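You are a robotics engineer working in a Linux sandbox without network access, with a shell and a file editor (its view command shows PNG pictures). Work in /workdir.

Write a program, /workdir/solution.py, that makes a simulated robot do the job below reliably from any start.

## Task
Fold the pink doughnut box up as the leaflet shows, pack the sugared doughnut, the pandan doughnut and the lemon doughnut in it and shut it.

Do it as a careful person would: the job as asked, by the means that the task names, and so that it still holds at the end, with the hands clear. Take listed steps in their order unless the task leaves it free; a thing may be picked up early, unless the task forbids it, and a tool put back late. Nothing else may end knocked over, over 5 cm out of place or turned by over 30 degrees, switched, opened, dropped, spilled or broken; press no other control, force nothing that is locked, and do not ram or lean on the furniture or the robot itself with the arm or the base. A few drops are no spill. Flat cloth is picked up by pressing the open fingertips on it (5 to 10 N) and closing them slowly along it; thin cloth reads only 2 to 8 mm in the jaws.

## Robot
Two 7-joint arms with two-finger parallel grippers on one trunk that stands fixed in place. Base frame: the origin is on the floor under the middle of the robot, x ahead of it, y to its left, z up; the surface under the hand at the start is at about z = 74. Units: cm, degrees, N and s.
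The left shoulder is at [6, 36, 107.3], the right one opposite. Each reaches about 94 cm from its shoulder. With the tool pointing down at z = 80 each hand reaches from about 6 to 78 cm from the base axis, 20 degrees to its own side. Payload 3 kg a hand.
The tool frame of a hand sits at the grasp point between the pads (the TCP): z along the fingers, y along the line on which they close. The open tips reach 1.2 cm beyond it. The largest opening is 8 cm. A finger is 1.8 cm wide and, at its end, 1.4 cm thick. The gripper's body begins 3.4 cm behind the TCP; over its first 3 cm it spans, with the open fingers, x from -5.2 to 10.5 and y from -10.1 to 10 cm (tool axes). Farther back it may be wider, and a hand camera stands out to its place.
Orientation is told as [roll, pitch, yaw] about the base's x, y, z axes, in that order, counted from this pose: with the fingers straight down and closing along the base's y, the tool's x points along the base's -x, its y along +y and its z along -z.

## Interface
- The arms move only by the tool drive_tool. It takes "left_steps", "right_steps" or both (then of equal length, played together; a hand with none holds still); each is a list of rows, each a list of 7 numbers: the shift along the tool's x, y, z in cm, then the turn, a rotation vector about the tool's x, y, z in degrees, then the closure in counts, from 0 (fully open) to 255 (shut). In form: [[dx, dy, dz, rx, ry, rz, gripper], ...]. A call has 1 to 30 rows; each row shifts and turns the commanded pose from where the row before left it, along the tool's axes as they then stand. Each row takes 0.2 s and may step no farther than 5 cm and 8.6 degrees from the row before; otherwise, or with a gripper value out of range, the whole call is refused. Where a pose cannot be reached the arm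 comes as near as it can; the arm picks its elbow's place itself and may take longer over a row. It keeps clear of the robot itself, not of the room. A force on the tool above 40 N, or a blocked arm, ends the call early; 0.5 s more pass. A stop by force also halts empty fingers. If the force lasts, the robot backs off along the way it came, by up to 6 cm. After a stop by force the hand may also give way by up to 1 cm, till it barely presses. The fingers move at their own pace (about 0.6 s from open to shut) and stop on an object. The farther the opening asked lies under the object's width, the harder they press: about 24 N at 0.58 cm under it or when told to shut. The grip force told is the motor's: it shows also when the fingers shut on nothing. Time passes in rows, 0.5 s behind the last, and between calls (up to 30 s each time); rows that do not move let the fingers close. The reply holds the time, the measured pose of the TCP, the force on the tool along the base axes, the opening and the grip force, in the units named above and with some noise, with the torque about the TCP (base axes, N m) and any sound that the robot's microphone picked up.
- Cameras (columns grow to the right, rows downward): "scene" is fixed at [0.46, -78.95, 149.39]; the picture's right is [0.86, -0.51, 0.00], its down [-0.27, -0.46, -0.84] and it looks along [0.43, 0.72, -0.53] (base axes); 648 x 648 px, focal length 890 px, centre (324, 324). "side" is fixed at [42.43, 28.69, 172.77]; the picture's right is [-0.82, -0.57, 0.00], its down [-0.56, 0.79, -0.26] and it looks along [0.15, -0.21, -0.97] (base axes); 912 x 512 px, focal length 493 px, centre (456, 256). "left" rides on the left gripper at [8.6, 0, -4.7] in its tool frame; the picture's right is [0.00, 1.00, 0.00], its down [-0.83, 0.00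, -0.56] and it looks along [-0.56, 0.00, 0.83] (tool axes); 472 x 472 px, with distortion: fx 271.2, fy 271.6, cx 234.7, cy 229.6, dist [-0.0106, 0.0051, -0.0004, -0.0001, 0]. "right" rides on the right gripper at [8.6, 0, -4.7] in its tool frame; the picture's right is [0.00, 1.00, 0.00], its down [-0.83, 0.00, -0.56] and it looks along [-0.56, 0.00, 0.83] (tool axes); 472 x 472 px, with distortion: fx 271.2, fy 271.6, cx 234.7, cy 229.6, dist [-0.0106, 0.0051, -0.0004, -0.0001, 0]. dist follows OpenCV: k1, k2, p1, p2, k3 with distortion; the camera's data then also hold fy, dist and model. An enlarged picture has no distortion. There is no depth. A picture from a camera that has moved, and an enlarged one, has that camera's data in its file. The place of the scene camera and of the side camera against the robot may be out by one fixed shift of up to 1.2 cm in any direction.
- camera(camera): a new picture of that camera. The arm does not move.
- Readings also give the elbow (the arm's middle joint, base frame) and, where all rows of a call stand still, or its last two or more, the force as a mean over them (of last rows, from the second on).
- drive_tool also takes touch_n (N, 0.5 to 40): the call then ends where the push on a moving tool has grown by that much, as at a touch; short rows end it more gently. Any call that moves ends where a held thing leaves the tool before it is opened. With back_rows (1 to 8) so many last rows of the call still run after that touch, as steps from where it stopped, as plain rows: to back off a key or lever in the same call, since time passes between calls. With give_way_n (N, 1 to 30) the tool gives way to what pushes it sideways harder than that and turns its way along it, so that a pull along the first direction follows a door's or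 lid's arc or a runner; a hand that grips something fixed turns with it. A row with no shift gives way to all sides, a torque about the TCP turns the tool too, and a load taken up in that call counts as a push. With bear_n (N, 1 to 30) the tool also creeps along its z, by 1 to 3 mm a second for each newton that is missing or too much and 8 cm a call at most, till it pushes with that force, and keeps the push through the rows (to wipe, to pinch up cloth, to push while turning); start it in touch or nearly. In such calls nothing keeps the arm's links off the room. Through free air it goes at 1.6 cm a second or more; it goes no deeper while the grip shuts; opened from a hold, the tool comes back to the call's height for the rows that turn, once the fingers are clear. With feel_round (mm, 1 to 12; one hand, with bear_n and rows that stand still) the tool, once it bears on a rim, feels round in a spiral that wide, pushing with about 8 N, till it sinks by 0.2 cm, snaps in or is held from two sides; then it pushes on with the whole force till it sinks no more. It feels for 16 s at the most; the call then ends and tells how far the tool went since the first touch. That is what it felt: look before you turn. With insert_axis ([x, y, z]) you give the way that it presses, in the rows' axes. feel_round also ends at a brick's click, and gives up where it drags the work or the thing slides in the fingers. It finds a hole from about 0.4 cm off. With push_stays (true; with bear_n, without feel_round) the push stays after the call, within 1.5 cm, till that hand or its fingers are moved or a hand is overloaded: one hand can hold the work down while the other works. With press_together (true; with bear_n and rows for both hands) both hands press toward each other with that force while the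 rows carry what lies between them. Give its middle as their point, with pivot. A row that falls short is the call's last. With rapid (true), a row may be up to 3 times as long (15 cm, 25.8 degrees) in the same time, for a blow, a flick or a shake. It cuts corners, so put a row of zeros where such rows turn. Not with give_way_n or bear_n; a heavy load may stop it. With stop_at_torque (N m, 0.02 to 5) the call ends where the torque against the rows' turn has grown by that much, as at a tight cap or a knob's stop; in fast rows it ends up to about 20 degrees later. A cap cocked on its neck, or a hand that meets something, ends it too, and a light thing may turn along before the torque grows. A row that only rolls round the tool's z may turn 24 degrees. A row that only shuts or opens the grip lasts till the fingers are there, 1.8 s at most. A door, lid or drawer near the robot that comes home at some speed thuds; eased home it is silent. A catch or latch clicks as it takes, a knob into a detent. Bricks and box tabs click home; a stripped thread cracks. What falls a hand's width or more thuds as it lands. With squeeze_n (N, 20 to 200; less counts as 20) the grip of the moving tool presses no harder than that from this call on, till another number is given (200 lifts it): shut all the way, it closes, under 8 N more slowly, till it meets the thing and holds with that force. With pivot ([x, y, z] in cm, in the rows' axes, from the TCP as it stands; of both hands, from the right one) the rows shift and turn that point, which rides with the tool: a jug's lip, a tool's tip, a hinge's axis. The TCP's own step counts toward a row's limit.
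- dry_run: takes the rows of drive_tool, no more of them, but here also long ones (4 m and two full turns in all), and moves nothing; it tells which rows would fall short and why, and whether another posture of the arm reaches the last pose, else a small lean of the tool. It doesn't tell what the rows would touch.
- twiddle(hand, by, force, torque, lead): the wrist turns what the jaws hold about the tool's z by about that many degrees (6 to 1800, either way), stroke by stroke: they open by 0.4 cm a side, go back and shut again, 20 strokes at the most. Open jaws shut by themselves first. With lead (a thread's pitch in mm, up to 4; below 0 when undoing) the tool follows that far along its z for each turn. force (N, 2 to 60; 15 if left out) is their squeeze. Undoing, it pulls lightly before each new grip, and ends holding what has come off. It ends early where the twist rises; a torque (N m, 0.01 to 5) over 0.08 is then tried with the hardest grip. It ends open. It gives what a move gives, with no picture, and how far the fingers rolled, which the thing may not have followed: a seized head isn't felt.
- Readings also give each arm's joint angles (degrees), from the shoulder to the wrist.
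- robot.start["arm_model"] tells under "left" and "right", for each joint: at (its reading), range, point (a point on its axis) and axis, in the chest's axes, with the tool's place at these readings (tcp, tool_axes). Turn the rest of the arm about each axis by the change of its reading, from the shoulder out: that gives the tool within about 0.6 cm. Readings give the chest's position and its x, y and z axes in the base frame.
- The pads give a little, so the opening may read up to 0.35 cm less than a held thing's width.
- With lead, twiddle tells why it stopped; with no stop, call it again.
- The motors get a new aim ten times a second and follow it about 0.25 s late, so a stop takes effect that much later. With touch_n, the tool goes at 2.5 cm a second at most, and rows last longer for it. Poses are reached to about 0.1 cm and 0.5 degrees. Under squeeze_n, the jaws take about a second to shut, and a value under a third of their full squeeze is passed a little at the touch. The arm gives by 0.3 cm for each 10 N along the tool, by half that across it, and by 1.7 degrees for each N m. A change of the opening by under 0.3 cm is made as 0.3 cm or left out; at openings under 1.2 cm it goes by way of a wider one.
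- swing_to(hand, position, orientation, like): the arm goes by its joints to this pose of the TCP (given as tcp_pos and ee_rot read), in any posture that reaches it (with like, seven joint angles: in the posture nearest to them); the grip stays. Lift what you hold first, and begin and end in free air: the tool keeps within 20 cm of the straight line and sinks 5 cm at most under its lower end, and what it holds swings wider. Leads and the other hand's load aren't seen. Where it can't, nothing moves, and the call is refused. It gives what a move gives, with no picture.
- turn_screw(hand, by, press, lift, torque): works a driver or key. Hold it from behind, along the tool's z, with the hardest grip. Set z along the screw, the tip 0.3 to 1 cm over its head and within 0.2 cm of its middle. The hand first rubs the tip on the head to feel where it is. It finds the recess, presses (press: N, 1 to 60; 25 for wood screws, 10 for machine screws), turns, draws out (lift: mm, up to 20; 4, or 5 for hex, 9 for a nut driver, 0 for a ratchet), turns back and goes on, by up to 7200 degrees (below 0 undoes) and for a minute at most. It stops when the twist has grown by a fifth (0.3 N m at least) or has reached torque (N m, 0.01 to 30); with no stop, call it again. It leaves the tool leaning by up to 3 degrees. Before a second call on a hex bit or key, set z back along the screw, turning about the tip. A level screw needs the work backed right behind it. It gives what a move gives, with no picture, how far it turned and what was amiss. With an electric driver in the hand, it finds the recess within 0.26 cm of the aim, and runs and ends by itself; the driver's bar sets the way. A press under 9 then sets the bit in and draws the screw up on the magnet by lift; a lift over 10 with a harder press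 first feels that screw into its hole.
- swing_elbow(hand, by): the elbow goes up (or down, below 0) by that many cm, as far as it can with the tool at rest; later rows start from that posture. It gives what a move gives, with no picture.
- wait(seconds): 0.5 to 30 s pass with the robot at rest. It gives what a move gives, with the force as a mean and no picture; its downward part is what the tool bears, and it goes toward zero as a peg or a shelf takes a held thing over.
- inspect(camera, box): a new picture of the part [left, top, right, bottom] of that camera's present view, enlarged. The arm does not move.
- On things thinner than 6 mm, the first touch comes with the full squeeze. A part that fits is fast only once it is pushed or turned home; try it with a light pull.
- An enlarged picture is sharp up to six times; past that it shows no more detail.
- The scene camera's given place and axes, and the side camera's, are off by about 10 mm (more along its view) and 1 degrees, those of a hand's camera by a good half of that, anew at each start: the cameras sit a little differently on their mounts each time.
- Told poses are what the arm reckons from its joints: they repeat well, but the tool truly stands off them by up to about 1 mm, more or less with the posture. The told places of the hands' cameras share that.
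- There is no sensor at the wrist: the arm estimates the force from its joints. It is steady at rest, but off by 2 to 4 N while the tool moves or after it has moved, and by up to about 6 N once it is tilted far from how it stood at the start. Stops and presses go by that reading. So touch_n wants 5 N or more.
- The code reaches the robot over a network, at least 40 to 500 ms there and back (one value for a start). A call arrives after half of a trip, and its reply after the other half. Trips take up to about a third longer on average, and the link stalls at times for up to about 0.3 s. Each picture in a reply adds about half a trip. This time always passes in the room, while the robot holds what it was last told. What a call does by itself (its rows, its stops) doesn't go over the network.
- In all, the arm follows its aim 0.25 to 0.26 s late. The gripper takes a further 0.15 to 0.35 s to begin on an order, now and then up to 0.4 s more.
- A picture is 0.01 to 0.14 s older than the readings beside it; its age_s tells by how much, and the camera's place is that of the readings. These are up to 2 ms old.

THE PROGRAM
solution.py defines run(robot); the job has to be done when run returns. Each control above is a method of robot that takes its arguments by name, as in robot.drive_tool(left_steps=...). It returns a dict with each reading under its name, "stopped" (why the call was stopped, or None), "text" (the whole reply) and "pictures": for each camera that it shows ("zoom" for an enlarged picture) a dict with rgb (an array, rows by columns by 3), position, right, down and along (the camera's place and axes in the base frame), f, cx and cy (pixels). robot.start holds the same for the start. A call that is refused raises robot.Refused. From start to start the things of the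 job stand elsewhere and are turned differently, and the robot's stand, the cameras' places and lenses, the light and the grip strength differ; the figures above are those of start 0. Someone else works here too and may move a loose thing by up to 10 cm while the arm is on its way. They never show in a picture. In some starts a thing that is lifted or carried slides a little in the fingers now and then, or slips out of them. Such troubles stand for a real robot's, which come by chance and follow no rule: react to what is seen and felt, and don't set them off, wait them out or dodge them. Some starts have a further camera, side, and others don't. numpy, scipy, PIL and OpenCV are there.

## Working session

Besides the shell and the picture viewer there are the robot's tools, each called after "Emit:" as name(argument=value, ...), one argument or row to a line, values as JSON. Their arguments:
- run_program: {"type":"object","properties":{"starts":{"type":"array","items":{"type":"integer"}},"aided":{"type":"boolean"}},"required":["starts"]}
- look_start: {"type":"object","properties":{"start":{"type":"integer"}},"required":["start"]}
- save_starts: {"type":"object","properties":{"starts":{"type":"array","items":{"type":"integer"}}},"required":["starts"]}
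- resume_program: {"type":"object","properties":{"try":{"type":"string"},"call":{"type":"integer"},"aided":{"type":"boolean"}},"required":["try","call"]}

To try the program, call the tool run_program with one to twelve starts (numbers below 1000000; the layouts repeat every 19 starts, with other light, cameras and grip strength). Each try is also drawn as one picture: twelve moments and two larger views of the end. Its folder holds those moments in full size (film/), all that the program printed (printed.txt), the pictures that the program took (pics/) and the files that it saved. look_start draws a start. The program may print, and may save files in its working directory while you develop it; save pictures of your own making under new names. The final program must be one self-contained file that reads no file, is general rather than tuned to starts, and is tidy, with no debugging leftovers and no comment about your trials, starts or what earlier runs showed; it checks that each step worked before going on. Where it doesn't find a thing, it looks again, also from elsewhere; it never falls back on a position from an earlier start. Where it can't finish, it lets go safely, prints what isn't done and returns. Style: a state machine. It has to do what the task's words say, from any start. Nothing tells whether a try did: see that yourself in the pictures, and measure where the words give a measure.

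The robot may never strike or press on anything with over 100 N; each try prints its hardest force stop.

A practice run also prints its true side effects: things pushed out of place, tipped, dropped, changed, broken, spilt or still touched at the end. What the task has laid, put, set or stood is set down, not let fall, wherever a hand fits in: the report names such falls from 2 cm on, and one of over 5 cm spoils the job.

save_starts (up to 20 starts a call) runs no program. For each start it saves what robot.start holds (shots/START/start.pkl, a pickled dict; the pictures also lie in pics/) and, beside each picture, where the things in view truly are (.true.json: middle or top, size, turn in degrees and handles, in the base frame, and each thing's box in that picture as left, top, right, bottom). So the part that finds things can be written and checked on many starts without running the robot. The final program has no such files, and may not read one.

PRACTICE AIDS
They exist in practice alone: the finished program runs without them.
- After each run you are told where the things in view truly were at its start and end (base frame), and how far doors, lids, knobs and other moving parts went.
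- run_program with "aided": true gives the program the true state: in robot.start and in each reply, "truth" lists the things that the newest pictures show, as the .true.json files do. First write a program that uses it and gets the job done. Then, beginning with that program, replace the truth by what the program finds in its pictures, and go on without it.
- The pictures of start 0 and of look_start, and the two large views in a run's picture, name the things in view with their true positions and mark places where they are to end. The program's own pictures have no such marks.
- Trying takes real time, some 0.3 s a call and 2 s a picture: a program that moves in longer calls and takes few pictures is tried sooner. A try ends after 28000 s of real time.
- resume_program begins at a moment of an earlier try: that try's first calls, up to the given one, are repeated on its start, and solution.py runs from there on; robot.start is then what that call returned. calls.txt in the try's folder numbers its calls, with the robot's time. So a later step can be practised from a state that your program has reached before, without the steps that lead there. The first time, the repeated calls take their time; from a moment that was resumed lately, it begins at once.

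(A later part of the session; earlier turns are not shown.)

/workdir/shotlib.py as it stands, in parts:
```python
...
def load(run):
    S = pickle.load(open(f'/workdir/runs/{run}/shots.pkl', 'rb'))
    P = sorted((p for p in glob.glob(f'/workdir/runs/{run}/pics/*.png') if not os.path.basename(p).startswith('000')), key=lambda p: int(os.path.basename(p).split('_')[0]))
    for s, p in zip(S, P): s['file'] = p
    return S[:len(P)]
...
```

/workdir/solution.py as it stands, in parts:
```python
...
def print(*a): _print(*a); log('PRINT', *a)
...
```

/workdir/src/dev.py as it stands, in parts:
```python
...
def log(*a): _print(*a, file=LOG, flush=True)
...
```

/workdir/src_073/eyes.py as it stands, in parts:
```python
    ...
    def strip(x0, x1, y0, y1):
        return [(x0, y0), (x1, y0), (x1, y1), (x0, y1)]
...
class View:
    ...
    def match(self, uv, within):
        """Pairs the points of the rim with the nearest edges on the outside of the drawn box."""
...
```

```bash
cd /workdir; grep -l -i "doughnut" runs/0[3-6]*/solution.py | sed 's/runs.//; s/.solution.py//' | tr '\n' ' '; echo; python3 - <<'E'
import json,glob
for i in (0,1,2,5,14):
    T={}
    for f in glob.glob(f'/workdir/shots/{i}/pics/*.true.json'):
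        for t in json.load(open(f))['things']: T[t['name']]=t
    print(i,[(n,t.get('size'),t.get('centre')) for n,t in T.items() if 'doughnut' in n and 'box' not in n or 'board' in n])
E
for r in 05[0-9]* ; do :; done; grep -h -i -E "g[0-9]+\.[0-9]|grip" runs/05*/printed.txt runs/05*/log.txt 2>/dev/null | grep -v "^[0-9]* [a-z_/]* t[0-9]" | cut -c1-200 | head -60
```

```text
030_start13 031_start5 032_start5 033_start5 034_start5 035_start5 036_start5 037_start5 038_start5 039_start5 040_start5 041_start5 042_start5 043_start5 044_start5 045_start5 046_start5 047_start5 048_start5 049_start5 050_start5 051_start5 052_start5 053_start5 054_start5 055_start5 056_start5 057_start5 058_start13 058_start5 059_start5 060_start5 061_start5 062_start5 063_start5 064_start5 065_start0 065_start11 065_start13 065_start2 065_start4 065_start7 066_start2 067_start13 067_start2 068_start0 068_start11 068_start13 068_start14 068_start2 068_start22 068_start27 068_start4 068_start7 068_start9 069_start22 
0 [('sugared doughnut', [5.4, 5.2, 2.2], [53.8, -22.0, 76.3]), ('pandan doughnut', [5.4, 5.2, 2.2], [61.8, -18.5, 76.3]), ('lemon doughnut', [5.4, 5.2, 2.2], [69.9, -15.0, 76.3]), ('serving board', [10.0, 27.0, 1.2], [61.8, -18.5, 74.6])]
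1 [('sugared doughnut', [5.4, 5.2, 2.2], [43.2, -13.2, 76.3]), ('pandan doughnut', [5.4, 5.2, 2.2], [42.6, -21.9, 76.3]), ('lemon doughnut', [5.4, 5.2, 2.2], [42.1, -30.7, 76.3]), ('serving board', [10.0, 27.0, 1.2], [42.6, -21.9, 74.6])]
2 [('sugared doughnut', [5.4, 5.2, 2.2], [48.2, -31.3, 76.3]), ('pandan doughnut', [5.4, 5.2, 2.2], [51.9, -23.3, 76.3]), ('lemon doughnut', [5.4, 5.2, 2.2], [55.5, -15.2, 76.3])]
5 [('sugared doughnut', [5.4, 5.2, 2.2], [41.5, -21.7, 76.3]), ('pandan doughnut', [5.4, 5.2, 2.2], [47.8, -15.5, 76.3]), ('lemon doughnut', [5.4, 5.2, 2.2], [54.1, -9.4, 76.3]), ('serving board', [10.0, 27.0, 1.2], [47.8, -15.5, 74.6])]
14 [('sugared doughnut', [5.4, 5.2, 2.2], [40.4, -28.7, 76.3]), ('pandan doughnut', [5.4, 5.2, 2.2], [44.2, -20.8, 76.3]), ('lemon doughnut', [5.4, 5.2, 2.2], [48.1, -12.9, 76.3])]
left_grip_width: 8.0
left_grip_force: 0.1
right_grip_width: 4.56
right_grip_force: 4.0
4 grip 5.25 5.12 1.2 t784 R(34.5,3.3,3.1)e(0.0,0.1,0.0)F(-0,1,-1)J(42,32,-11,130,7,13,26) box(0.0,0.0,0.1)y0t0 Linner=92 Lwing=93 Ltop=87 Rinner=97 Rtop=83 tuck=77
13 grip 5.25 5.24 1.7 t805 R(40.7,-3.0,3.1)e(0.1,0.1,0.0)F(-1,0,0)J(42,24,-12,141,19,15,12) box(0.0,0.0,0.1)y0t0 Linner=92 Lwing=93 Ltop=87 lid=-36 Rinner=97 Rtop=83 tuck=77
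22 grip 5.25 5.27 1.9 t827 R(46.9,-9.3,3.0)e(0.1,0.1,-0.0)F(0,2,2)J(40,18,-12,155,28,8,1) box(0.0,0.0,0.1)y0t0 back=89 Linner=92 Lwing=93 Ltop=87 lid=-36 tuck=77
```

```bash
cd /workdir; python3 - <<'E'
from PIL import Image
import glob
fs=['runs/078_start135/pics/378_left.png','runs/078_start135/pics/379_right.png']
import os
print(sorted(os.listdir('runs/078_start135/pics'))[-20:]); print(sorted(os.listdir('runs/078_start147/pics'))[:400:2][-60:])
E
```

```text
['430_left.json', '430_left.png', '431_right.json', '431_right.png', '434_left.json', '434_left.png', '435_right.json', '435_right.png', '438_left.json', '438_left.png', '441_left.json', '441_left.png', '449_left.json', '449_left.png', '450_right.json', '450_right.png', '453_left.json', '453_left.png', '456_left.json', '456_left.png']
['090_left.json', '091_right.json', '095_left.json', '127_left.json', '128_right.json', '130_right.json', '137_right.json', '140_right.json', '147_left.json', '148_right.json', '151_right.json', '154_right.json', '171_right.json', '177_left.json', '181_left.json', '197_left.json', '218_left.json', '251_left.json', '257_right.json', '260_right.json', '280_right.json', '308_right.json', '317_right.json', '324_left.json', '327_left.json', '336_left.json', '351_left.json', '352_right.json', '354_right.json', '356_right.json', '358_right.json', '367_left.json', '377_left.json', '378_right.json', '380_right.json', '381_left.json', '383_right.json', '384_left.json', '386_right.json', '387_left.json', '389_right.json', '390_left.json', '392_right.json', '393_left.json', '395_right.json', '396_left.json', '400_left.json', '401_right.json', '403_right.json', '404_left.json', '406_right.json', '407_left.json', '409_right.json', '410_left.json', '413_right.json', '414_left.json', '417_right.json',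 '418_left.json', '421_right.json', '422_left.json']
```

```bash
cd /workdir; ls runs/078_start135/pics | grep png | tail -24 | tr '\n' ' '; python3 - <<'E'
import pickle
S=pickle.load(open('/workdir/runs/078_start135/shots.pkl','rb')); print(len(S),[(s['n'],s['hand'][0],s['tag'][:6]) for s in S[-24:]])
E
ls runs/078_start135/pics | grep -c png; sed -n 1,40p /tmp/vt.py
```

```text
198_right.png 207_left.png 210_left.png 226_left.png 247_left.png 326_left.png 332_right.png 336_right.png 361_right.png 389_right.png 398_right.png 404_left.png 407_left.png 416_left.png 430_left.png 431_right.png 434_left.png 435_right.png 438_left.png 441_left.png 449_left.png 450_right.png 453_left.png 456_left.png 55 [(160, 'r', 'ears/v'), (168, 'l', 'ears/h'), (171, 'l', 'ears/h'), (185, 'l', 'ears/v'), (205, 'l', 'raise_'), (280, 'l', 'side_w'), (286, 'r', 'raise_'), (289, 'r', 'raise_'), (313, 'r', 'raise_'), (340, 'r', 'side_w'), (348, 'r', 'wing/v'), (354, 'l', 'wing/h'), (357, 'l', 'wing/h'), (365, 'l', 'wing/v'), (378, 'l', 'tuck/l'), (379, 'r', 'tuck/l'), (382, 'l', 'recove'), (383, 'r', 'recove'), (386, 'l', 'tuck/h'), (389, 'l', 'tuck/h'), (397, 'l', 'recove'), (398, 'r', 'recove'), (401, 'l', 'tuck/h'), (404, 'l', 'tuck/h')]
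59
import sys; sys.path.insert(0,'/workdir')
import shotlib as L, numpy as np, cv2, glob, os, time
exec(open('/workdir/src/core.py').read()); exec(open('/workdir/src/eyes.py').read())
np.set_printoptions(precision=2, suppress=True, linewidth=200)
def pn(n): return n.replace('pink doughnut box ', '').replace('lid wing', 'wing').replace('wall top', 'top').replace(' wall', '').replace(' flap', '')
def truth(s):
    t=s['known']['pink doughnut box']; st={n:0. for n in PANELS}
    st.update({pn(n):t['now'] for n,t in s['known'].items() if 'now' in t}); st.update(x=t['centre'][0],y=t['centre'][1],yaw=t['yaw']); return st
def draw(v,st,z=1,col=(255,255,0)):
    im=cv2.resize(np.clip(v.rgb,0,255).astype(np.uint8),None,None,z,z,cv2.INTER_CUBIC); uv=v.outline(*shape(st))
    f=lambda p:(16*((p+.5)*z-.5)).astype(np.int32)
    for o in OUTLINES.values(): cv2.polylines(im,[f(uv[o])],True,col,1,cv2.LINE_AA,4)
    for p in v.rim: cv2.circle(im,tuple(f(p).tolist()),12,(0,0,255),-1,cv2.LINE_AA,4)
    return im
RUNS=[os.path.basename(p) for p in sorted(glob.glob('/workdir/runs/072_*')+glob.glob('/workdir/runs/071_*'))]
class Rep:
    def __init__(s): s.group=[]
    def camera(s,camera): return {'pictures':{camera:L.pic([g for g in s.group if g['hand']==camera][0])}}
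    def pose(s,h):
        g=[g for g in s.group if g['hand']==h]; return Pose(*g[0]['pose']) if g else Pose(np.zeros(3),np.eye(3))
def groups(S):
    G=[]
    for i,s in enumerate(S):
        s['i']=i
        if G and G[-1][-1]['n']==s['n']-1 and G[-1][-1]['hand']=='left' and s['hand']=='right' and G[-1][-1]['tag']==s['tag']: G[-1].append(s)
        else: G.append([s])
    return G
def begin(r):
    S=L.load(r); R=Rep(); E=Eyes(R,R); V=[View(s['hand'],L.pic(s)) for s in S[:6]]
    st=search(V[:2],E.state()); refine(V,st,dict(x=3,y=3,yaw=10,left=.6,right=.6),E.errors); E.accept(st)
    return S,R,E,V
def replay(r,show=None):
    S,R,E,V=begin(r); rng=np.random.default_rng(1)
    for g in groups(S)[3:]:
        tag=g[0]['tag']; T=truth(g[-1]); R.group=g; free={}
        if 'find_d' in tag or all(s['pose'][0][2]<94 for s in g): continue
        hand=[s['hand'] for s in g if s['pose'][0][2]>94][-1]
        if tag.startswith('raise_front/verify'): free=dict(front=25)
        if tag.startswith('front_wall/verify'): free=dict(front=87)
        if tag.startswith('back_wall/verify'): free=dict(back=86); E.expect(lid=3,tuck=0,**{h+' '+p:a for h in SIDE for p,a in (('back ear',-10),('front ear',-3),('wing',0))})
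```

View /workdir/runs/078_start135/pics/398_right.png

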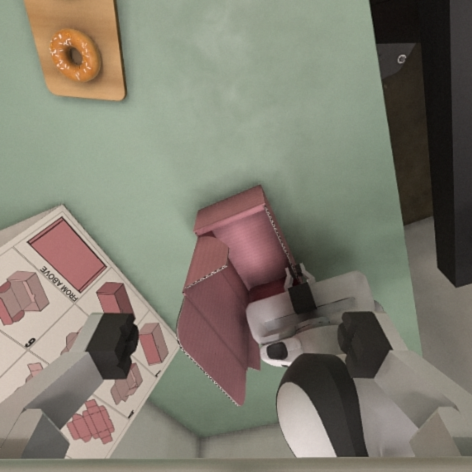

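```bash
cd /workdir; cat shotlib.py; grep -n "look" runs/078_start*/log.txt | grep "tuck=" | sed 's/runs.078_start//; s/.log.txt:[0-9]*: *look//' | cut -c1-110 | head -20
```

```text
import pickle, glob, os, cv2, numpy as np
def load(run):
    S = pickle.load(open(f'/workdir/runs/{run}/shots.pkl', 'rb'))
    P = sorted((p for p in glob.glob(f'/workdir/runs/{run}/pics/*.png') if not os.path.basename(p).startswith('000')), key=lambda p: int(os.path.basename(p).split('_')[0]))
    for s, p in zip(S, P): s['file'] = p
    return S[:len(P)]
def pic(s): return dict(s['cam'], rgb=cv2.imread(s['file'])[..., ::-1].copy())
def sheet(ims, cols, out, size=None):
    ims = [cv2.resize(i, (size, size), interpolation=cv2.INTER_AREA) if size else i for i in ims]
    ims += [np.zeros_like(ims[0])] * (-len(ims) % cols)
    cv2.imwrite(out, np.vstack([np.hstack(ims[i:i + cols]) for i in range(0, len(ims), cols)])[..., ::-1])
def label(im, t):
    im = np.ascontiguousarray(im); cv2.putText(im, t, (4, 20), 0, .7, (0, 0, 0), 4); cv2.putText(im, t, (4, 20), 0, .7, (255, 255, 0), 1); return im
131 [-0.02 -0.13] 0.1 [0.97] tuck=75/76 lid=-42/-43 
131 [-0.04 -0.12] 0.2 [0.97] tuck=75/76 lid=-42/-43 
131 [-0.02 -0.1 ] 0.1 [0.97] tuck=75/76 lid=-42/-43 
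131 [ 0.04 -0.06] -0.0 [0.97] tuck=71/76 lid=31/29 
131 [ 0.04 -0.1 ] -0.0 [0.98] tuck=73/76 lid=31/29 
135 [ 0.1  -0.21] -0.4 [0.9] tuck=-12/76 lid=-41/-42 
135 [ 0.09 -0.19] -0.4 [0.89] tuck=-12/76 lid=-41/-42 
135 [ 0.12 -0.2 ] -1.0 [0.85] tuck=-12/76 
135 [-0.01 -0.26] -0.6 [0.82] tuck=-12/76 
135 [ 0.09 -0.15] -0.1 [0.87] tuck=-12/76 lid=-41/-42 
135 [ 0.15 -0.16] -0.4 [0.87] tuck=-12/76 
135 [ 0.09 -0.2 ] -0.9 [0.79, 0.79, 0.64, 0.79, 0.69] tuck=-12/76 
145 [ 0.12 -0.14] 0.3 [0.23, 0.23, 0.55, 0.22, 0.48] back=97/37 RbackE=-11/0 lid=5/88 Rwing=24/-1 tuck=106/-10
145 [-0.03 -0.37] 0.7 [0.72, 0.72, 0.74, 0.72, 0.75] back=96/36 RbackE=-12/0 lid=5/88 Rwing=17/-1 tuck=37/-10 
145 [ 0.05 -0.21] 0.2 [0.65, 0.69, 0.68, 0.69, 0.69] back=94/34 RbackE=-12/0 lid=4/86 Rwing=18/-1 tuck=38/-10 
145 [ 0.05 -0.07] 0.7 [0.46, 0.49, 0.61, 0.49, 0.62] tuck=37/-10 back=85/34 RbackE=-11/0 LbackE=-12/0 Rwing=-1
145 [-0.01 -0.21] 0.6 [0.58, 0.6, 0.61, 0.61, 0.62] back=85/34 RbackE=-9/0 lid=11/83 Rwing=10/-1 tuck=34/-10 L
145 [ 0.03 -0.23] -0.2 [0.72, 0.68, 0.69, 0.68, 0.68] Lwing=-24/-1 tuck=33/-10 back=84/33 RbackE=-10/0 LbackE=
145 [ 0.1  -0.13] 1.2 [0.51, 0.52, 0.6, 0.52, 0.61] back=75/35 RbackE=-13/-2 lid=13/73 Rwing=12/-1 tuck=31/-10
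145 [ 0.15 -0.04] 0.4 [0.53, 0.5, 0.67, 0.5, 0.66] back=73/34 RbackE=-14/-2 lid=14/74 Rwing=12/-1 tuck=33/-10 
```

```bash
cd /workdir; for s in 131 147; do grep -E "^[0-9]+ (front_wall/crease_front|back_wall/fold_back) t" runs/078_start$s/log.txt | sed -E 's/^([0-9]+) [a-z_]+\/([a-z_]+\/)?/\1 /' | cut -c1-170; done; python3 - <<'E'
import re,glob
for f in sorted(glob.glob('/workdir/runs/078*/log.txt')):
    print(f[-16:-8],[l.strip()[:60] for l in open(f) if l.startswith('PRINT front_wall')])
E
grep -B3 -A1 "front_wall: a pose" runs/078_start135/log.txt | cut -c1-250; grep -B3 "would meet" runs/078_start130/log.txt | head -8 | cut -c1-250
```

```text
82 crease_front t148 R(3.0,-14.9,2.8)F(-0,1,1)w0.0J(95,53,-26,92,-6,49,117) box(-0.1,0.1,0.2)y-0 
83 crease_front t155 R(3.0,-2.9,4.1)F(1,-11,4)w0.0J(87,47,-30,104,11,37,92) box(-0.1,0.5,0.2)y1 front=139 LfrontE=-4 RfrontE=-4
84 crease_front t156 R(3.0,-2.9,4.0)F(1,-10,7)w0.0J(87,47,-30,104,11,37,92) box(-0.1,0.5,0.1)y1 LfrontE=-7 RfrontE=-7
85 crease_front t187  box(-0.1,0.6,0.1)y1 front=142 LfrontE=-13 RfrontE=-13
86 crease_front t218  box(-0.1,0.6,0.1)y1 
87 crease_front t221 R(3.0,-9.4,5.6)F(-2,1,-0)w0.0J(100,51,-36,98,3,46,107) box(-0.1,0.6,0.2)y1 front=85 LfrontE=-1 RfrontE=-1
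88 crease_front t222 R(3.1,-9.4,10.5)F(-0,-1,-1)w0.0J(102,46,-38,100,1,50,106) box(-0.1,0.6,0.2)y1 
119 fold_back t281 L(4.4,31.2,3.7)F(0,-2,-1)w0.0J(-5,38,3,111,-3,31,-127) box(0.1,0.2,0.2)y0 
130 fold_back t301 L(4.6,27.5,10.4)F(-0,4,1)w0.0J(-18,37,16,100,9,65,-144) box(0.2,-0.2,0.2)y1 back=15 lid=14 tuck=5
131 fold_back t307 L(4.6,19.8,16.2)F(0,1,0)w0.0J(-18,23,20,114,13,64,-142) box(0.2,-0.2,0.2)y1 back=35 lid=23
132 fold_back t310 L(-0.1,5.2,21.8)F(1,3,-1)w0.0J(-16,-4,25,139,26,63,-142) box(0.2,-0.2,0.3)y1t1 back=77 lid=25 Router=-3 tuck=3
133 fold_back t316 L(-0.9,2.5,4.5)F(-4,9,16)w0.0J(-7,18,23,148,21,25,-139) box(0.1,-0.1,0.1)y1 back=142 LbackE=-9 lid=12 RbackE=-9 Router=0
134 fold_back t347  box(0.2,-0.2,0.1)y1 back=146 front=83 LbackE=-23 lid=10 RbackE=-23
135 fold_back t378  box(0.2,-0.2,0.1)y1 
136 fold_back t383 L(3.9,14.2,20.6)F(0,0,0)w0.0J(-17,12,21,122,17,66,-140) box(0.2,-0.2,0.2)y1 back=88 RbackE=-11 tuck=1
137 fold_back t384 L(3.9,14.1,32.6)F(-1,0,-1)w0.0J(-17,3,21,115,19,82,-138) box(0.2,-0.2,0.2)y1 
49 crease_front t66 R(2.7,-15.0,2.6)F(1,2,-0)w0.0J(19,36,23,144,5,-22,-30) box(0.0,0.1,0.2)y0 
50 crease_front t73 R(3.1,-3.0,4.2)F(5,-11,2)w0.0J(45,38,3,117,8,11,-21) box(0.2,0.5,0.3)y1t1 front=140 LfrontE=-6 RfrontE=-6
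51 crease_front t74 R(3.1,-2.6,4.0)F(4,-10,5)w0.0J(45,38,3,116,8,11,-21) box(0.4,0.7,0.1)y2 front=142 LfrontE=-10 RfrontE=-10
52 crease_front t104  box(0.3,0.8,0.1)y2 LfrontE=-14 RfrontE=-14
53 crease_front t135  box(0.3,0.8,0.1)y2 
54 crease_front t137 R(2.8,-9.4,5.5)F(0,2,1)w0.0J(25,33,21,136,9,-13,-29) box(0.3,0.8,0.2)y2 front=86 LfrontE=-1 RfrontE=-1
55 crease_front t138 R(2.8,-9.4,10.5)F(0,2,-1)w0.0J(22,25,23,138,9,-8,-27) box(0.3,0.8,0.2)y2 
84 fold_back t180 L(4.4,31.3,3.7)F(1,-1,0)w0.0J(5,36,-4,115,4,29,-129) box(0.2,0.1,0.2)y1 
96 fold_back t197 L(4.5,27.5,10.4)F(-0,2,0)w0.0J(-9,33,8,105,15,62,-146) box(0.3,-0.2,0.2)y1 back=15 lid=13 tuck=4
97 fold_back t203 L(4.5,19.9,16.2)F(1,0,1)w0.0J(-7,20,12,118,18,62,-142) box(0.3,-0.2,0.2)y1 back=42
98 fold_back t206 L(-0.1,5.3,21.8)F(1,0,-1)w0.0J(-3,-5,17,141,28,61,-138) box(0.3,-0.2,0.3)y1t1 back=84 lid=16 Router=-3 tuck=2
99 fold_back t212 L(-1.0,2.6,4.4)F(-5,6,17)w0.0J(4,18,18,149,28,24,-140) box(0.2,-0.1,0.1)y1 back=142 LbackE=-9 lid=8 RbackE=-9 Router=0
100 fold_back t242  box(0.3,-0.2,0.1)y1 back=146 LbackE=-23 RbackE=-23
101 fold_back t273  box(0.3,-0.2,0.1)y1 
102 fold_back t277 L(3.9,14.3,20.6)F(0,-1,1)w0.0J(-6,10,14,125,21,64,-139) box(0.3,-0.2,0.2)y1 back=87 RbackE=-10
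103 fold_back t278 L(3.9,14.3,32.6)F(1,-1,0)w0.0J(-6,1,13,118,21,80,-135) box(0.3,-0.2,0.2)y1 
start130 []
start131 []
start132 []
start133 []
start134 []
start135 ['PRINT front_wall: a pose is out of reach']
start136 []
start137 []
start144 []
start145 []
start147 []
start148 []
49 front_wall/crease_front t96 R(3.1,-14.9,2.8)F(-1,0,-0)w0.0J(-22,-72,120,146,99,32,11) box(-0.1,0.1,0.2)y-0 
50 front_wall/crease_front t101 R(3.0,-8.4,6.0)F(-3,-4,0)w0.0J(-22,-97,108,145,106,60,7) box(-0.1,0.2,1.0)y1t8 back=8 front=57
   ! 50 right hand out of reach, approached as far as the arm can: row 15 (row 15: the arm would meet the robot's body; short by 0.4 cm and 1.0 degrees)
PRINT front_wall: a pose is out of reach
51 recover/withdraw t102 L(-3.8,9.5,1.8)F(-2,-5,24)w8.0J(32,32,-4,125,47,38,-143) box(-0.1,0.2,1.0)y1t8 
132 recover/withdraw t354 R(-12.6,17.4,34.9)F(0,-0,-1)w8.0J(48,-2,7,118,0,64,-11) box(-0.2,-0.0,0.1)y-180 
   look [-0.15 -0.02] 179.8 [0.73, 0.73, 0.73, 0.73, 0.73] lid=99/88 back=45/45 Rwing=111/-1 LfrontE=9/-1 
135 back_wall/approach t363 R(2.0,9.4,30.0)F(-0,-1,-2)w8.0J(64,20,6,96,-17,63,63) box(-0.2,-0.0,0.1)y-180 
   ! 135 right hand out of reach, approached as far as the arm can: row 7 (row 7: the arm would meet the other arm; short by 0.4 cm and 1.0 degrees)
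```

```bash
cd /workdir; ./w 078_start135 18 80 200 J | grep -v "walk\|press\|look" | sed -E 's/F\([^)]*\)//g' | cut -c1-140; grep -i -E "board|start 135" runs/078_start135/printed.txt | head
```

```text
21 at_front t36 R(14.0,-16.1,11.0)w0.0J(21,-10,38,171,20,19,34) 
22 lift_front t38 R(3.16,-14.43,3.71)w0.0J(31,20,22,150,-35,13,74) 
34 lift_front t61 R(2.96,-9.66,5.40)w0.0J(118,33,-56,153,-29,-7,94) box(-0.2,0.5,0.1)y-0 front=58
35 lift_front t64 R(3.08,-15.04,2.75)w0.0J(126,38,-54,156,-24,-9,99) box(-0.2,0.5,0.1)y-0 front=27
36 raise_front t67 R(24.0,-12.1,21.9)w0.0J(73,-53,-49,170,-44,60,59) box(-0.2,0.5,0.1)y-0 
37 post t72 L(-21.1,-0.9,34.9)w8.0J(16,-41,3,154,2,67,-48) R(20.7,-4.9,34.9)w8.0J(96,-58,-51,145,-42,82,4) box(-0.2,0.4,0.2)y-0 
38 settle* t75 R(20.7,-5.0,34.8)w8.0J(40,-34,-8,148,-4,65,-29) box(-0.2,0.4,0.2)y-0 
41 approach t80 L(-3.9,9.2,21.8)w8.0J(35,6,-10,129,31,56,-125) 
42 approach t82 L(-3.8,9.3,5.8)w8.0J(32,26,-5,128,43,41,-139) 
48 at_front t92 R(14.0,-16.1,11.1)w0.0J(36,-9,19,171,10,18,40) 
49 crease_front t96 R(3.1,-14.9,2.8)w0.0J(-22,-72,120,146,99,32,11) 
50 crease_front t101 R(3.0,-8.4,6.0)w0.0J(-22,-97,108,145,106,60,7) box(-0.1,0.2,1.0)y1t8 back=8 front=57
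   ! 50 right hand out of reach, approached as far as the arm can: row 15 (row 15: the arm would meet the robot's body; short by 0.4 cm and 
PRINT front_wall: a pose is out of reach
51 withdraw t102 L(-3.8,9.5,1.8)w8.0J(32,32,-4,125,47,38,-143) box(-0.1,0.2,1.0)y1t8 
52 withdraw t105 L(-6.1,11.7,8.0)w8.0J(30,24,-7,126,40,45,-139) box(-0.3,3.0,1.9)y-2t8 back=3 front=33 lid=3
53 withdraw t106 R(3.1,-8.3,5.9)w0.0J(-22,-97,109,145,106,60,7) box(-0.3,3.0,1.9)y-2t8 
54 withdraw t108 R(3.1,-11.8,13.2)w0.0J(-16,-82,99,151,89,53,10) box(-0.4,3.0,0.2)y-2 back=-0 front=28 lid=0
55 withdraw t112 L(-21.1,-1.4,34.1)w8.0J(15,-41,4,155,2,66,-48) box(-0.4,3.0,0.2)y-2 
56 withdraw t115 R(20.6,-5.2,35.0)w8.0J(-24,-51,47,146,36,77,-64) box(-0.4,3.0,0.2)y-2 
57 settle* t117 R(20.6,-5.2,35.1)w8.0J(8,-36,21,148,14,66,-44) box(-0.4,3.0,0.2)y-2 
60 approach t122 L(-3.7,9.1,21.7)w8.0J(31,10,-8,123,30,59,-127) 
61 approach t124 L(-3.9,9.3,5.8)w8.0J(28,29,-3,122,38,44,-138) 
67 at_front t134 R(14.1,-16.1,11.0)w0.0J(-7,-10,64,166,26,21,29) 
68 crease_front t137 R(3.1,-15.0,2.9)w0.0J(-61,-37,136,153,14,-7,66) 
69 crease_front t144 R(3.1,-2.9,3.9)w0.0J(-101,-30,154,139,8,5,46) box(0.0,0.7,0.2)y1 front=140 LfrontE=-6 RfrontE=-6
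70 crease_front t145 R(3.0,-2.8,3.7)w0.0J(-102,-30,154,139,8,5,46) box(0.0,0.7,0.1)y1 front=142 LfrontE=-11 RfrontE=-11
71 crease_front t176  box(-0.1,0.7,0.1)y1 LfrontE=-18 RfrontE=-18
72 crease_front t207  box(-0.1,0.7,0.1)y1 
73 crease_front t210 R(3.1,-9.4,5.4)w0.0J(-68,-34,134,150,10,-5,60) box(-0.1,0.7,0.2)y1 front=86 LfrontE=-7 RfrontE=-7
74 crease_front t211 R(3.1,-9.4,10.5)w0.0J(-54,-28,119,152,10,2,57) box(-0.1,0.7,0.2)y1 
75 front_wall t214 R(24.1,-12.2,22.0)w0.0J(1,-39,36,168,29,50,7) box(-0.1,0.7,0.2)y1 
76 post t218 L(-21.2,-4.8,35.1)w8.0J(15,-41,2,153,2,68,-48) R(20.7,-7.2,35.0)w8.0J(9,-35,21,147,13,67,-44) box(-0.1,0.6,0.2)y1 
79 find_doughnuts t223 R(28.0,-4.0,36.0)w7.5J(-9,-34,25,144,15,68,7) 
```

```bash
cd /workdir; for f in runs/07[1238]*/log.txt; do if grep -q "shut/shut_lid" $f; then echo == $f; python3 - $f <<'E'
import sys,re
A={}
for l in open(sys.argv[1]):
    if re.match(r'\d+ ',l):
        if 'shut/shut_lid' in l: 
            print({k:A.get(k) for k in ('front','back','Lwing','Rwing','Louter','Router','lid','tuck')}) if A.pop('x',1) else 0; A['x']=0
            print('  ',re.sub(r'J\([^)]*\)','',l.strip())[:130])
        A.update(re.findall(r'(\w+)=(-?\d+)',l))
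E
fi; done 2>&1 | grep -v "t[0-9]*  box" | cut -c1-150 | head -70
```

```text
== runs/071_start2/log.txt
{'front': '90', 'back': '90', 'Lwing': '91', 'Rwing': '91', 'Louter': '90', 'Router': '89', 'lid': '-39', 'tuck': '79'}
   436 shut/shut_lid t1086 L(3.1,15.8,19.5)F(-3,1,-1)w5.0 box(0.0,0.0,0.1)y0
   437 shut/shut_lid t1092 L(3.0,2.5,17.0)F(-4,-0,3)w5.0 box(0.0,0.0,0.1)y0 lid=20 tuck=103
   438 shut/shut_lid t1098 L(3.1,-3.0,9.9)F(-0,4,2)w5.1 box(0.0,0.0,0.1)y0 lid=65 tuck=106
   439 shut/shut_lid t1099 L(3.1,-3.2,9.8)F(-2,2,0)w5.0 box(0.0,0.0,0.1)y0 lid=69
   440 shut/shut_lid t1102 L(3.0,-4.1,8.1)F(-1,4,4)w5.0 R(11.9,0.1,7.4)F(5,1,22)w8.0 box(-0.0,-0.1,0.1)y0 lid=91 tuck=88
   442 shut/shut_lid t1134 L(3.0,-4.3,9.4)F(-1,0,-0)w5.0 box(-0.0,-0.1,0.1)y0
   443 shut/shut_lid t1136 L(2.9,-4.3,21.9)F(-2,-0,-3)w5.0 box(-0.0,-0.1,0.1)y0
== runs/072_start18/log.txt
{'front': '90', 'back': '87', 'Lwing': '93', 'Rwing': '92', 'Louter': '90', 'Router': '90', 'lid': '-43', 'tuck': '76'}
   468 shut/shut_lid t1073 L(2.9,16.5,19.2)F(0,1,0)w5.0 box(0.0,0.0,0.1)y0
   469 shut/shut_lid t1080 L(2.9,3.0,17.3)F(-1,1,3)w5.0 box(0.0,0.0,0.1)y0 back=91 lid=17 tuck=99
   470 shut/shut_lid t1086 L(3.0,-3.1,9.9)F(1,2,3)w5.1 box(-0.1,-0.2,0.2)y1 lid=64 tuck=107
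   471 shut/shut_lid t1087 L(3.0,-3.2,9.8)F(2,-2,5)w5.1 R(12.0,0.1,7.3)F(1,2,18)w8.0 box(-0.1,-0.3,0.1)y1
   472 shut/shut_lid t1090 L(3.0,-4.2,8.1)F(-1,3,5)w5.0 box(-0.1,-0.3,0.1)y1 lid=91 tuck=88
   474 shut/shut_lid t1122 L(3.0,-4.3,9.4)F(0,1,-0)w5.0 box(-0.2,-0.4,0.1)y1
   475 shut/shut_lid t1124 L(3.0,-4.2,22.0)F(1,1,-0)w5.0 box(-0.2,-0.4,0.1)y1
== runs/072_start23/log.txt
{'front': '90', 'back': '91', 'Lwing': '93', 'Rwing': '101', 'Louter': '90', 'Router': '90', 'lid': '-44', 'tuck': '68'}
   451 shut/shut_lid t998 L(3.0,17.3,18.9)F(-0,2,0)w5.0 box(0.0,0.0,0.1)y0
   452 shut/shut_lid t1005 L(2.9,3.3,17.5)F(-3,1,5)w5.0 box(0.0,0.1,0.2)y0 lid=16 tuck=95
   453 shut/shut_lid t1011 L(3.0,-3.0,9.8)F(-1,4,2)w5.0 box(0.0,0.1,0.1)y0 lid=66 tuck=104
   454 shut/shut_lid t1013 L(3.0,-4.2,8.1)F(-3,4,4)w5.0 box(0.0,0.1,0.1)y0 lid=91 tuck=88
   456 shut/shut_lid t1045 L(2.9,-4.3,9.4)F(0,-0,0)w5.0 box(-0.1,0.1,0.1)y0
   457 shut/shut_lid t1047 L(3.0,-4.3,21.8)F(-1,2,-1)w5.0 box(-0.1,0.1,0.1)y0
== runs/072_start26/log.txt
{'front': '90', 'back': '89', 'Lwing': '91', 'Rwing': '91', 'Louter': '90', 'Router': '90', 'lid': '-41', 'tuck': '76'}
   486 shut/shut_lid t1061 L(3.1,16.3,19.2)F(1,-1,-1)w5.0 box(0.0,0.0,0.1)y0
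   487 shut/shut_lid t1068 L(3.0,2.9,17.2)F(-2,1,3)w5.0 box(0.0,0.0,0.1)y0 back=91 lid=18 tuck=99
   488 shut/shut_lid t1073 L(3.0,-3.0,9.8)F(2,5,3)w5.1 box(0.0,0.0,0.1)y0 lid=64 tuck=106
   489 shut/shut_lid t1076 L(3.0,-4.2,8.2)F(0,3,4)w5.1 box(0.0,0.0,0.1)y0 lid=90 tuck=89
   491 shut/shut_lid t1108 L(3.0,-4.3,9.6)F(-0,2,-0)w5.0 box(-0.1,0.0,0.1)y0
   492 shut/shut_lid t1110 L(3.0,-4.3,22.0)F(1,-1,-1)w5.0 box(-0.1,0.0,0.1)y0
== runs/072_start3/log.txt
{'front': '90', 'back': '91', 'Lwing': '93', 'Rwing': '102', 'Louter': '90', 'Router': '90', 'lid': '-44', 'tuck': '68'}
   451 shut/shut_lid t1030 L(3.3,17.3,18.9)F(-1,0,-0)w5.0 box(0.0,0.0,0.1)y0
   452 shut/shut_lid t1037 L(3.1,3.3,17.8)F(-4,-0,4)w5.0 box(0.0,0.1,0.1)y0 lid=15 tuck=91
   453 shut/shut_lid t1043 L(3.1,-3.0,9.9)F(-2,3,4)w5.0 box(0.0,0.1,0.1)y0 lid=64 tuck=105
   454 shut/shut_lid t1045 L(3.1,-4.1,8.2)F(-1,4,4)w5.0 box(0.0,0.1,0.1)y0 lid=89 tuck=90
   456 shut/shut_lid t1078 L(3.1,-4.3,9.5)F(-1,0,-2)w5.0 box(-0.1,0.1,0.1)y0
   457 shut/shut_lid t1079 L(3.0,-4.4,22.0)F(1,0,0)w5.0 box(-0.1,0.1,0.1)y0
== runs/072_start35/log.txt
{'front': '90', 'back': '89', 'Lwing': '92', 'Rwing': '101', 'Louter': '90', 'Router': '90', 'lid': '-43', 'tuck': '68'}
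   507 shut/shut_lid t1115 L(2.9,17.3,18.9)F(0,0,1)w5.0 box(0.0,0.0,0.1)y0
   508 shut/shut_lid t1122 L(2.8,3.3,17.5)F(-2,-2,8)w5.0 box(0.0,0.0,0.2)y0 lid=16 tuck=98
   509 shut/shut_lid t1127 L(3.0,-3.0,9.8)F(1,0,6)w5.0 box(0.0,0.1,0.1)y0 lid=66 tuck=104
   510 shut/shut_lid t1130 L(2.9,-4.1,8.1)F(0,2,6)w5.0 box(0.0,0.1,0.1)y0 lid=91 tuck=88
   512 shut/shut_lid t1162 L(3.0,-4.2,9.5)F(0,0,0)w5.0 box(0.0,0.1,0.1)y0
   513 shut/shut_lid t1163 L(3.0,-4.2,22.0)F(0,-0,-0)w5.0 box(0.0,0.1,0.1)y0
== runs/072_start46/log.txt
{'front': '90', 'back': '91', 'Lwing': '89', 'Rwing': '101', 'Louter': '90', 'Router': '90', 'lid': '-44', 'tuck': '68'}
   449 shut/shut_lid t1046 L(3.1,17.3,18.9)F(-1,-1,1)w5.0 box(0.0,0.0,0.1)y0
   450 shut/shut_lid t1053 L(3.1,3.3,17.7)F(-3,-2,6)w5.0 box(0.0,0.0,0.1)y0 lid=17 tuck=93
   451 shut/shut_lid t1059 L(3.1,-3.0,9.8)F(-3,0,4)w5.0 box(0.0,0.1,0.1)y0 lid=66 tuck=104
   452 shut/shut_lid t1061 L(3.1,-4.2,8.1)F(-2,1,4)w5.0 box(0.0,0.1,0.1)y0 lid=91 tuck=88
   454 shut/shut_lid t1094 L(3.1,-4.3,9.5)F(-2,-0,-0)w5.0 box(-0.1,0.0,0.1)y0
   455 shut/shut_lid t1095 L(3.0,-4.3,21.9)F(-1,0,-1)w5.0 box(-0.1,0.0,0.1)y0
== runs/078_start131/log.txt
{'front': '89', 'back': '90', 'Lwing': '91', 'Rwing': '92', 'Louter': '90', 'Router': '90', 'lid': '-43', 'tuck': '77'}
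   546 shut/shut_lid t1331 L(3.2,16.5,19.1)F(-2,1,-1)w5.0 box(0.0,0.1,0.1)y-0
   547 shut/shut_lid t1338 L(3.1,3.0,17.5)F(1,0,4)w5.0 box(-0.1,0.1,0.1)y-0 lid=15 tuck=95
   548 shut/shut_lid t1345 L(3.0,-2.8,10.5)F(-4,7,13)w5.3 box(-0.1,0.0,0.1)y1 lid=58 tuck=105
   549 shut/shut_lid t1347 L(3.0,-2.9,11.1)F(0,0,1)w4.9 box(-0.2,-0.3,0.1)y1 lid=60 tuck=97
   570 shut/shut_lid t1376 L(3.1,-0.6,15.6)F(-1,-1,2)w5.0 box(-0.1,0.1,0.1)y0 tuck=86
   571 shut/shut_lid t1381 L(3.0,-3.0,9.7)F(-2,3,3)w5.1 box(-0.1,0.1,0.1)y0 lid=66 tuck=105
   572 shut/shut_lid t1384 L(3.0,-4.2,8.1)F(-1,3,4)w5.0 box(-0.1,0.1,0.1)y0 lid=91 tuck=88
   574 shut/shut_lid t1416 L(3.1,-4.3,9.4)F(-3,0,-0)w5.0 box(-0.1,0.1,0.1)y0
   575 shut/shut_lid t1418 L(3.0,-4.4,21.9)F(-1,1,-1)w5.0 box(-0.1,0.1,0.1)y0
== runs/078_start148/log.txt
```

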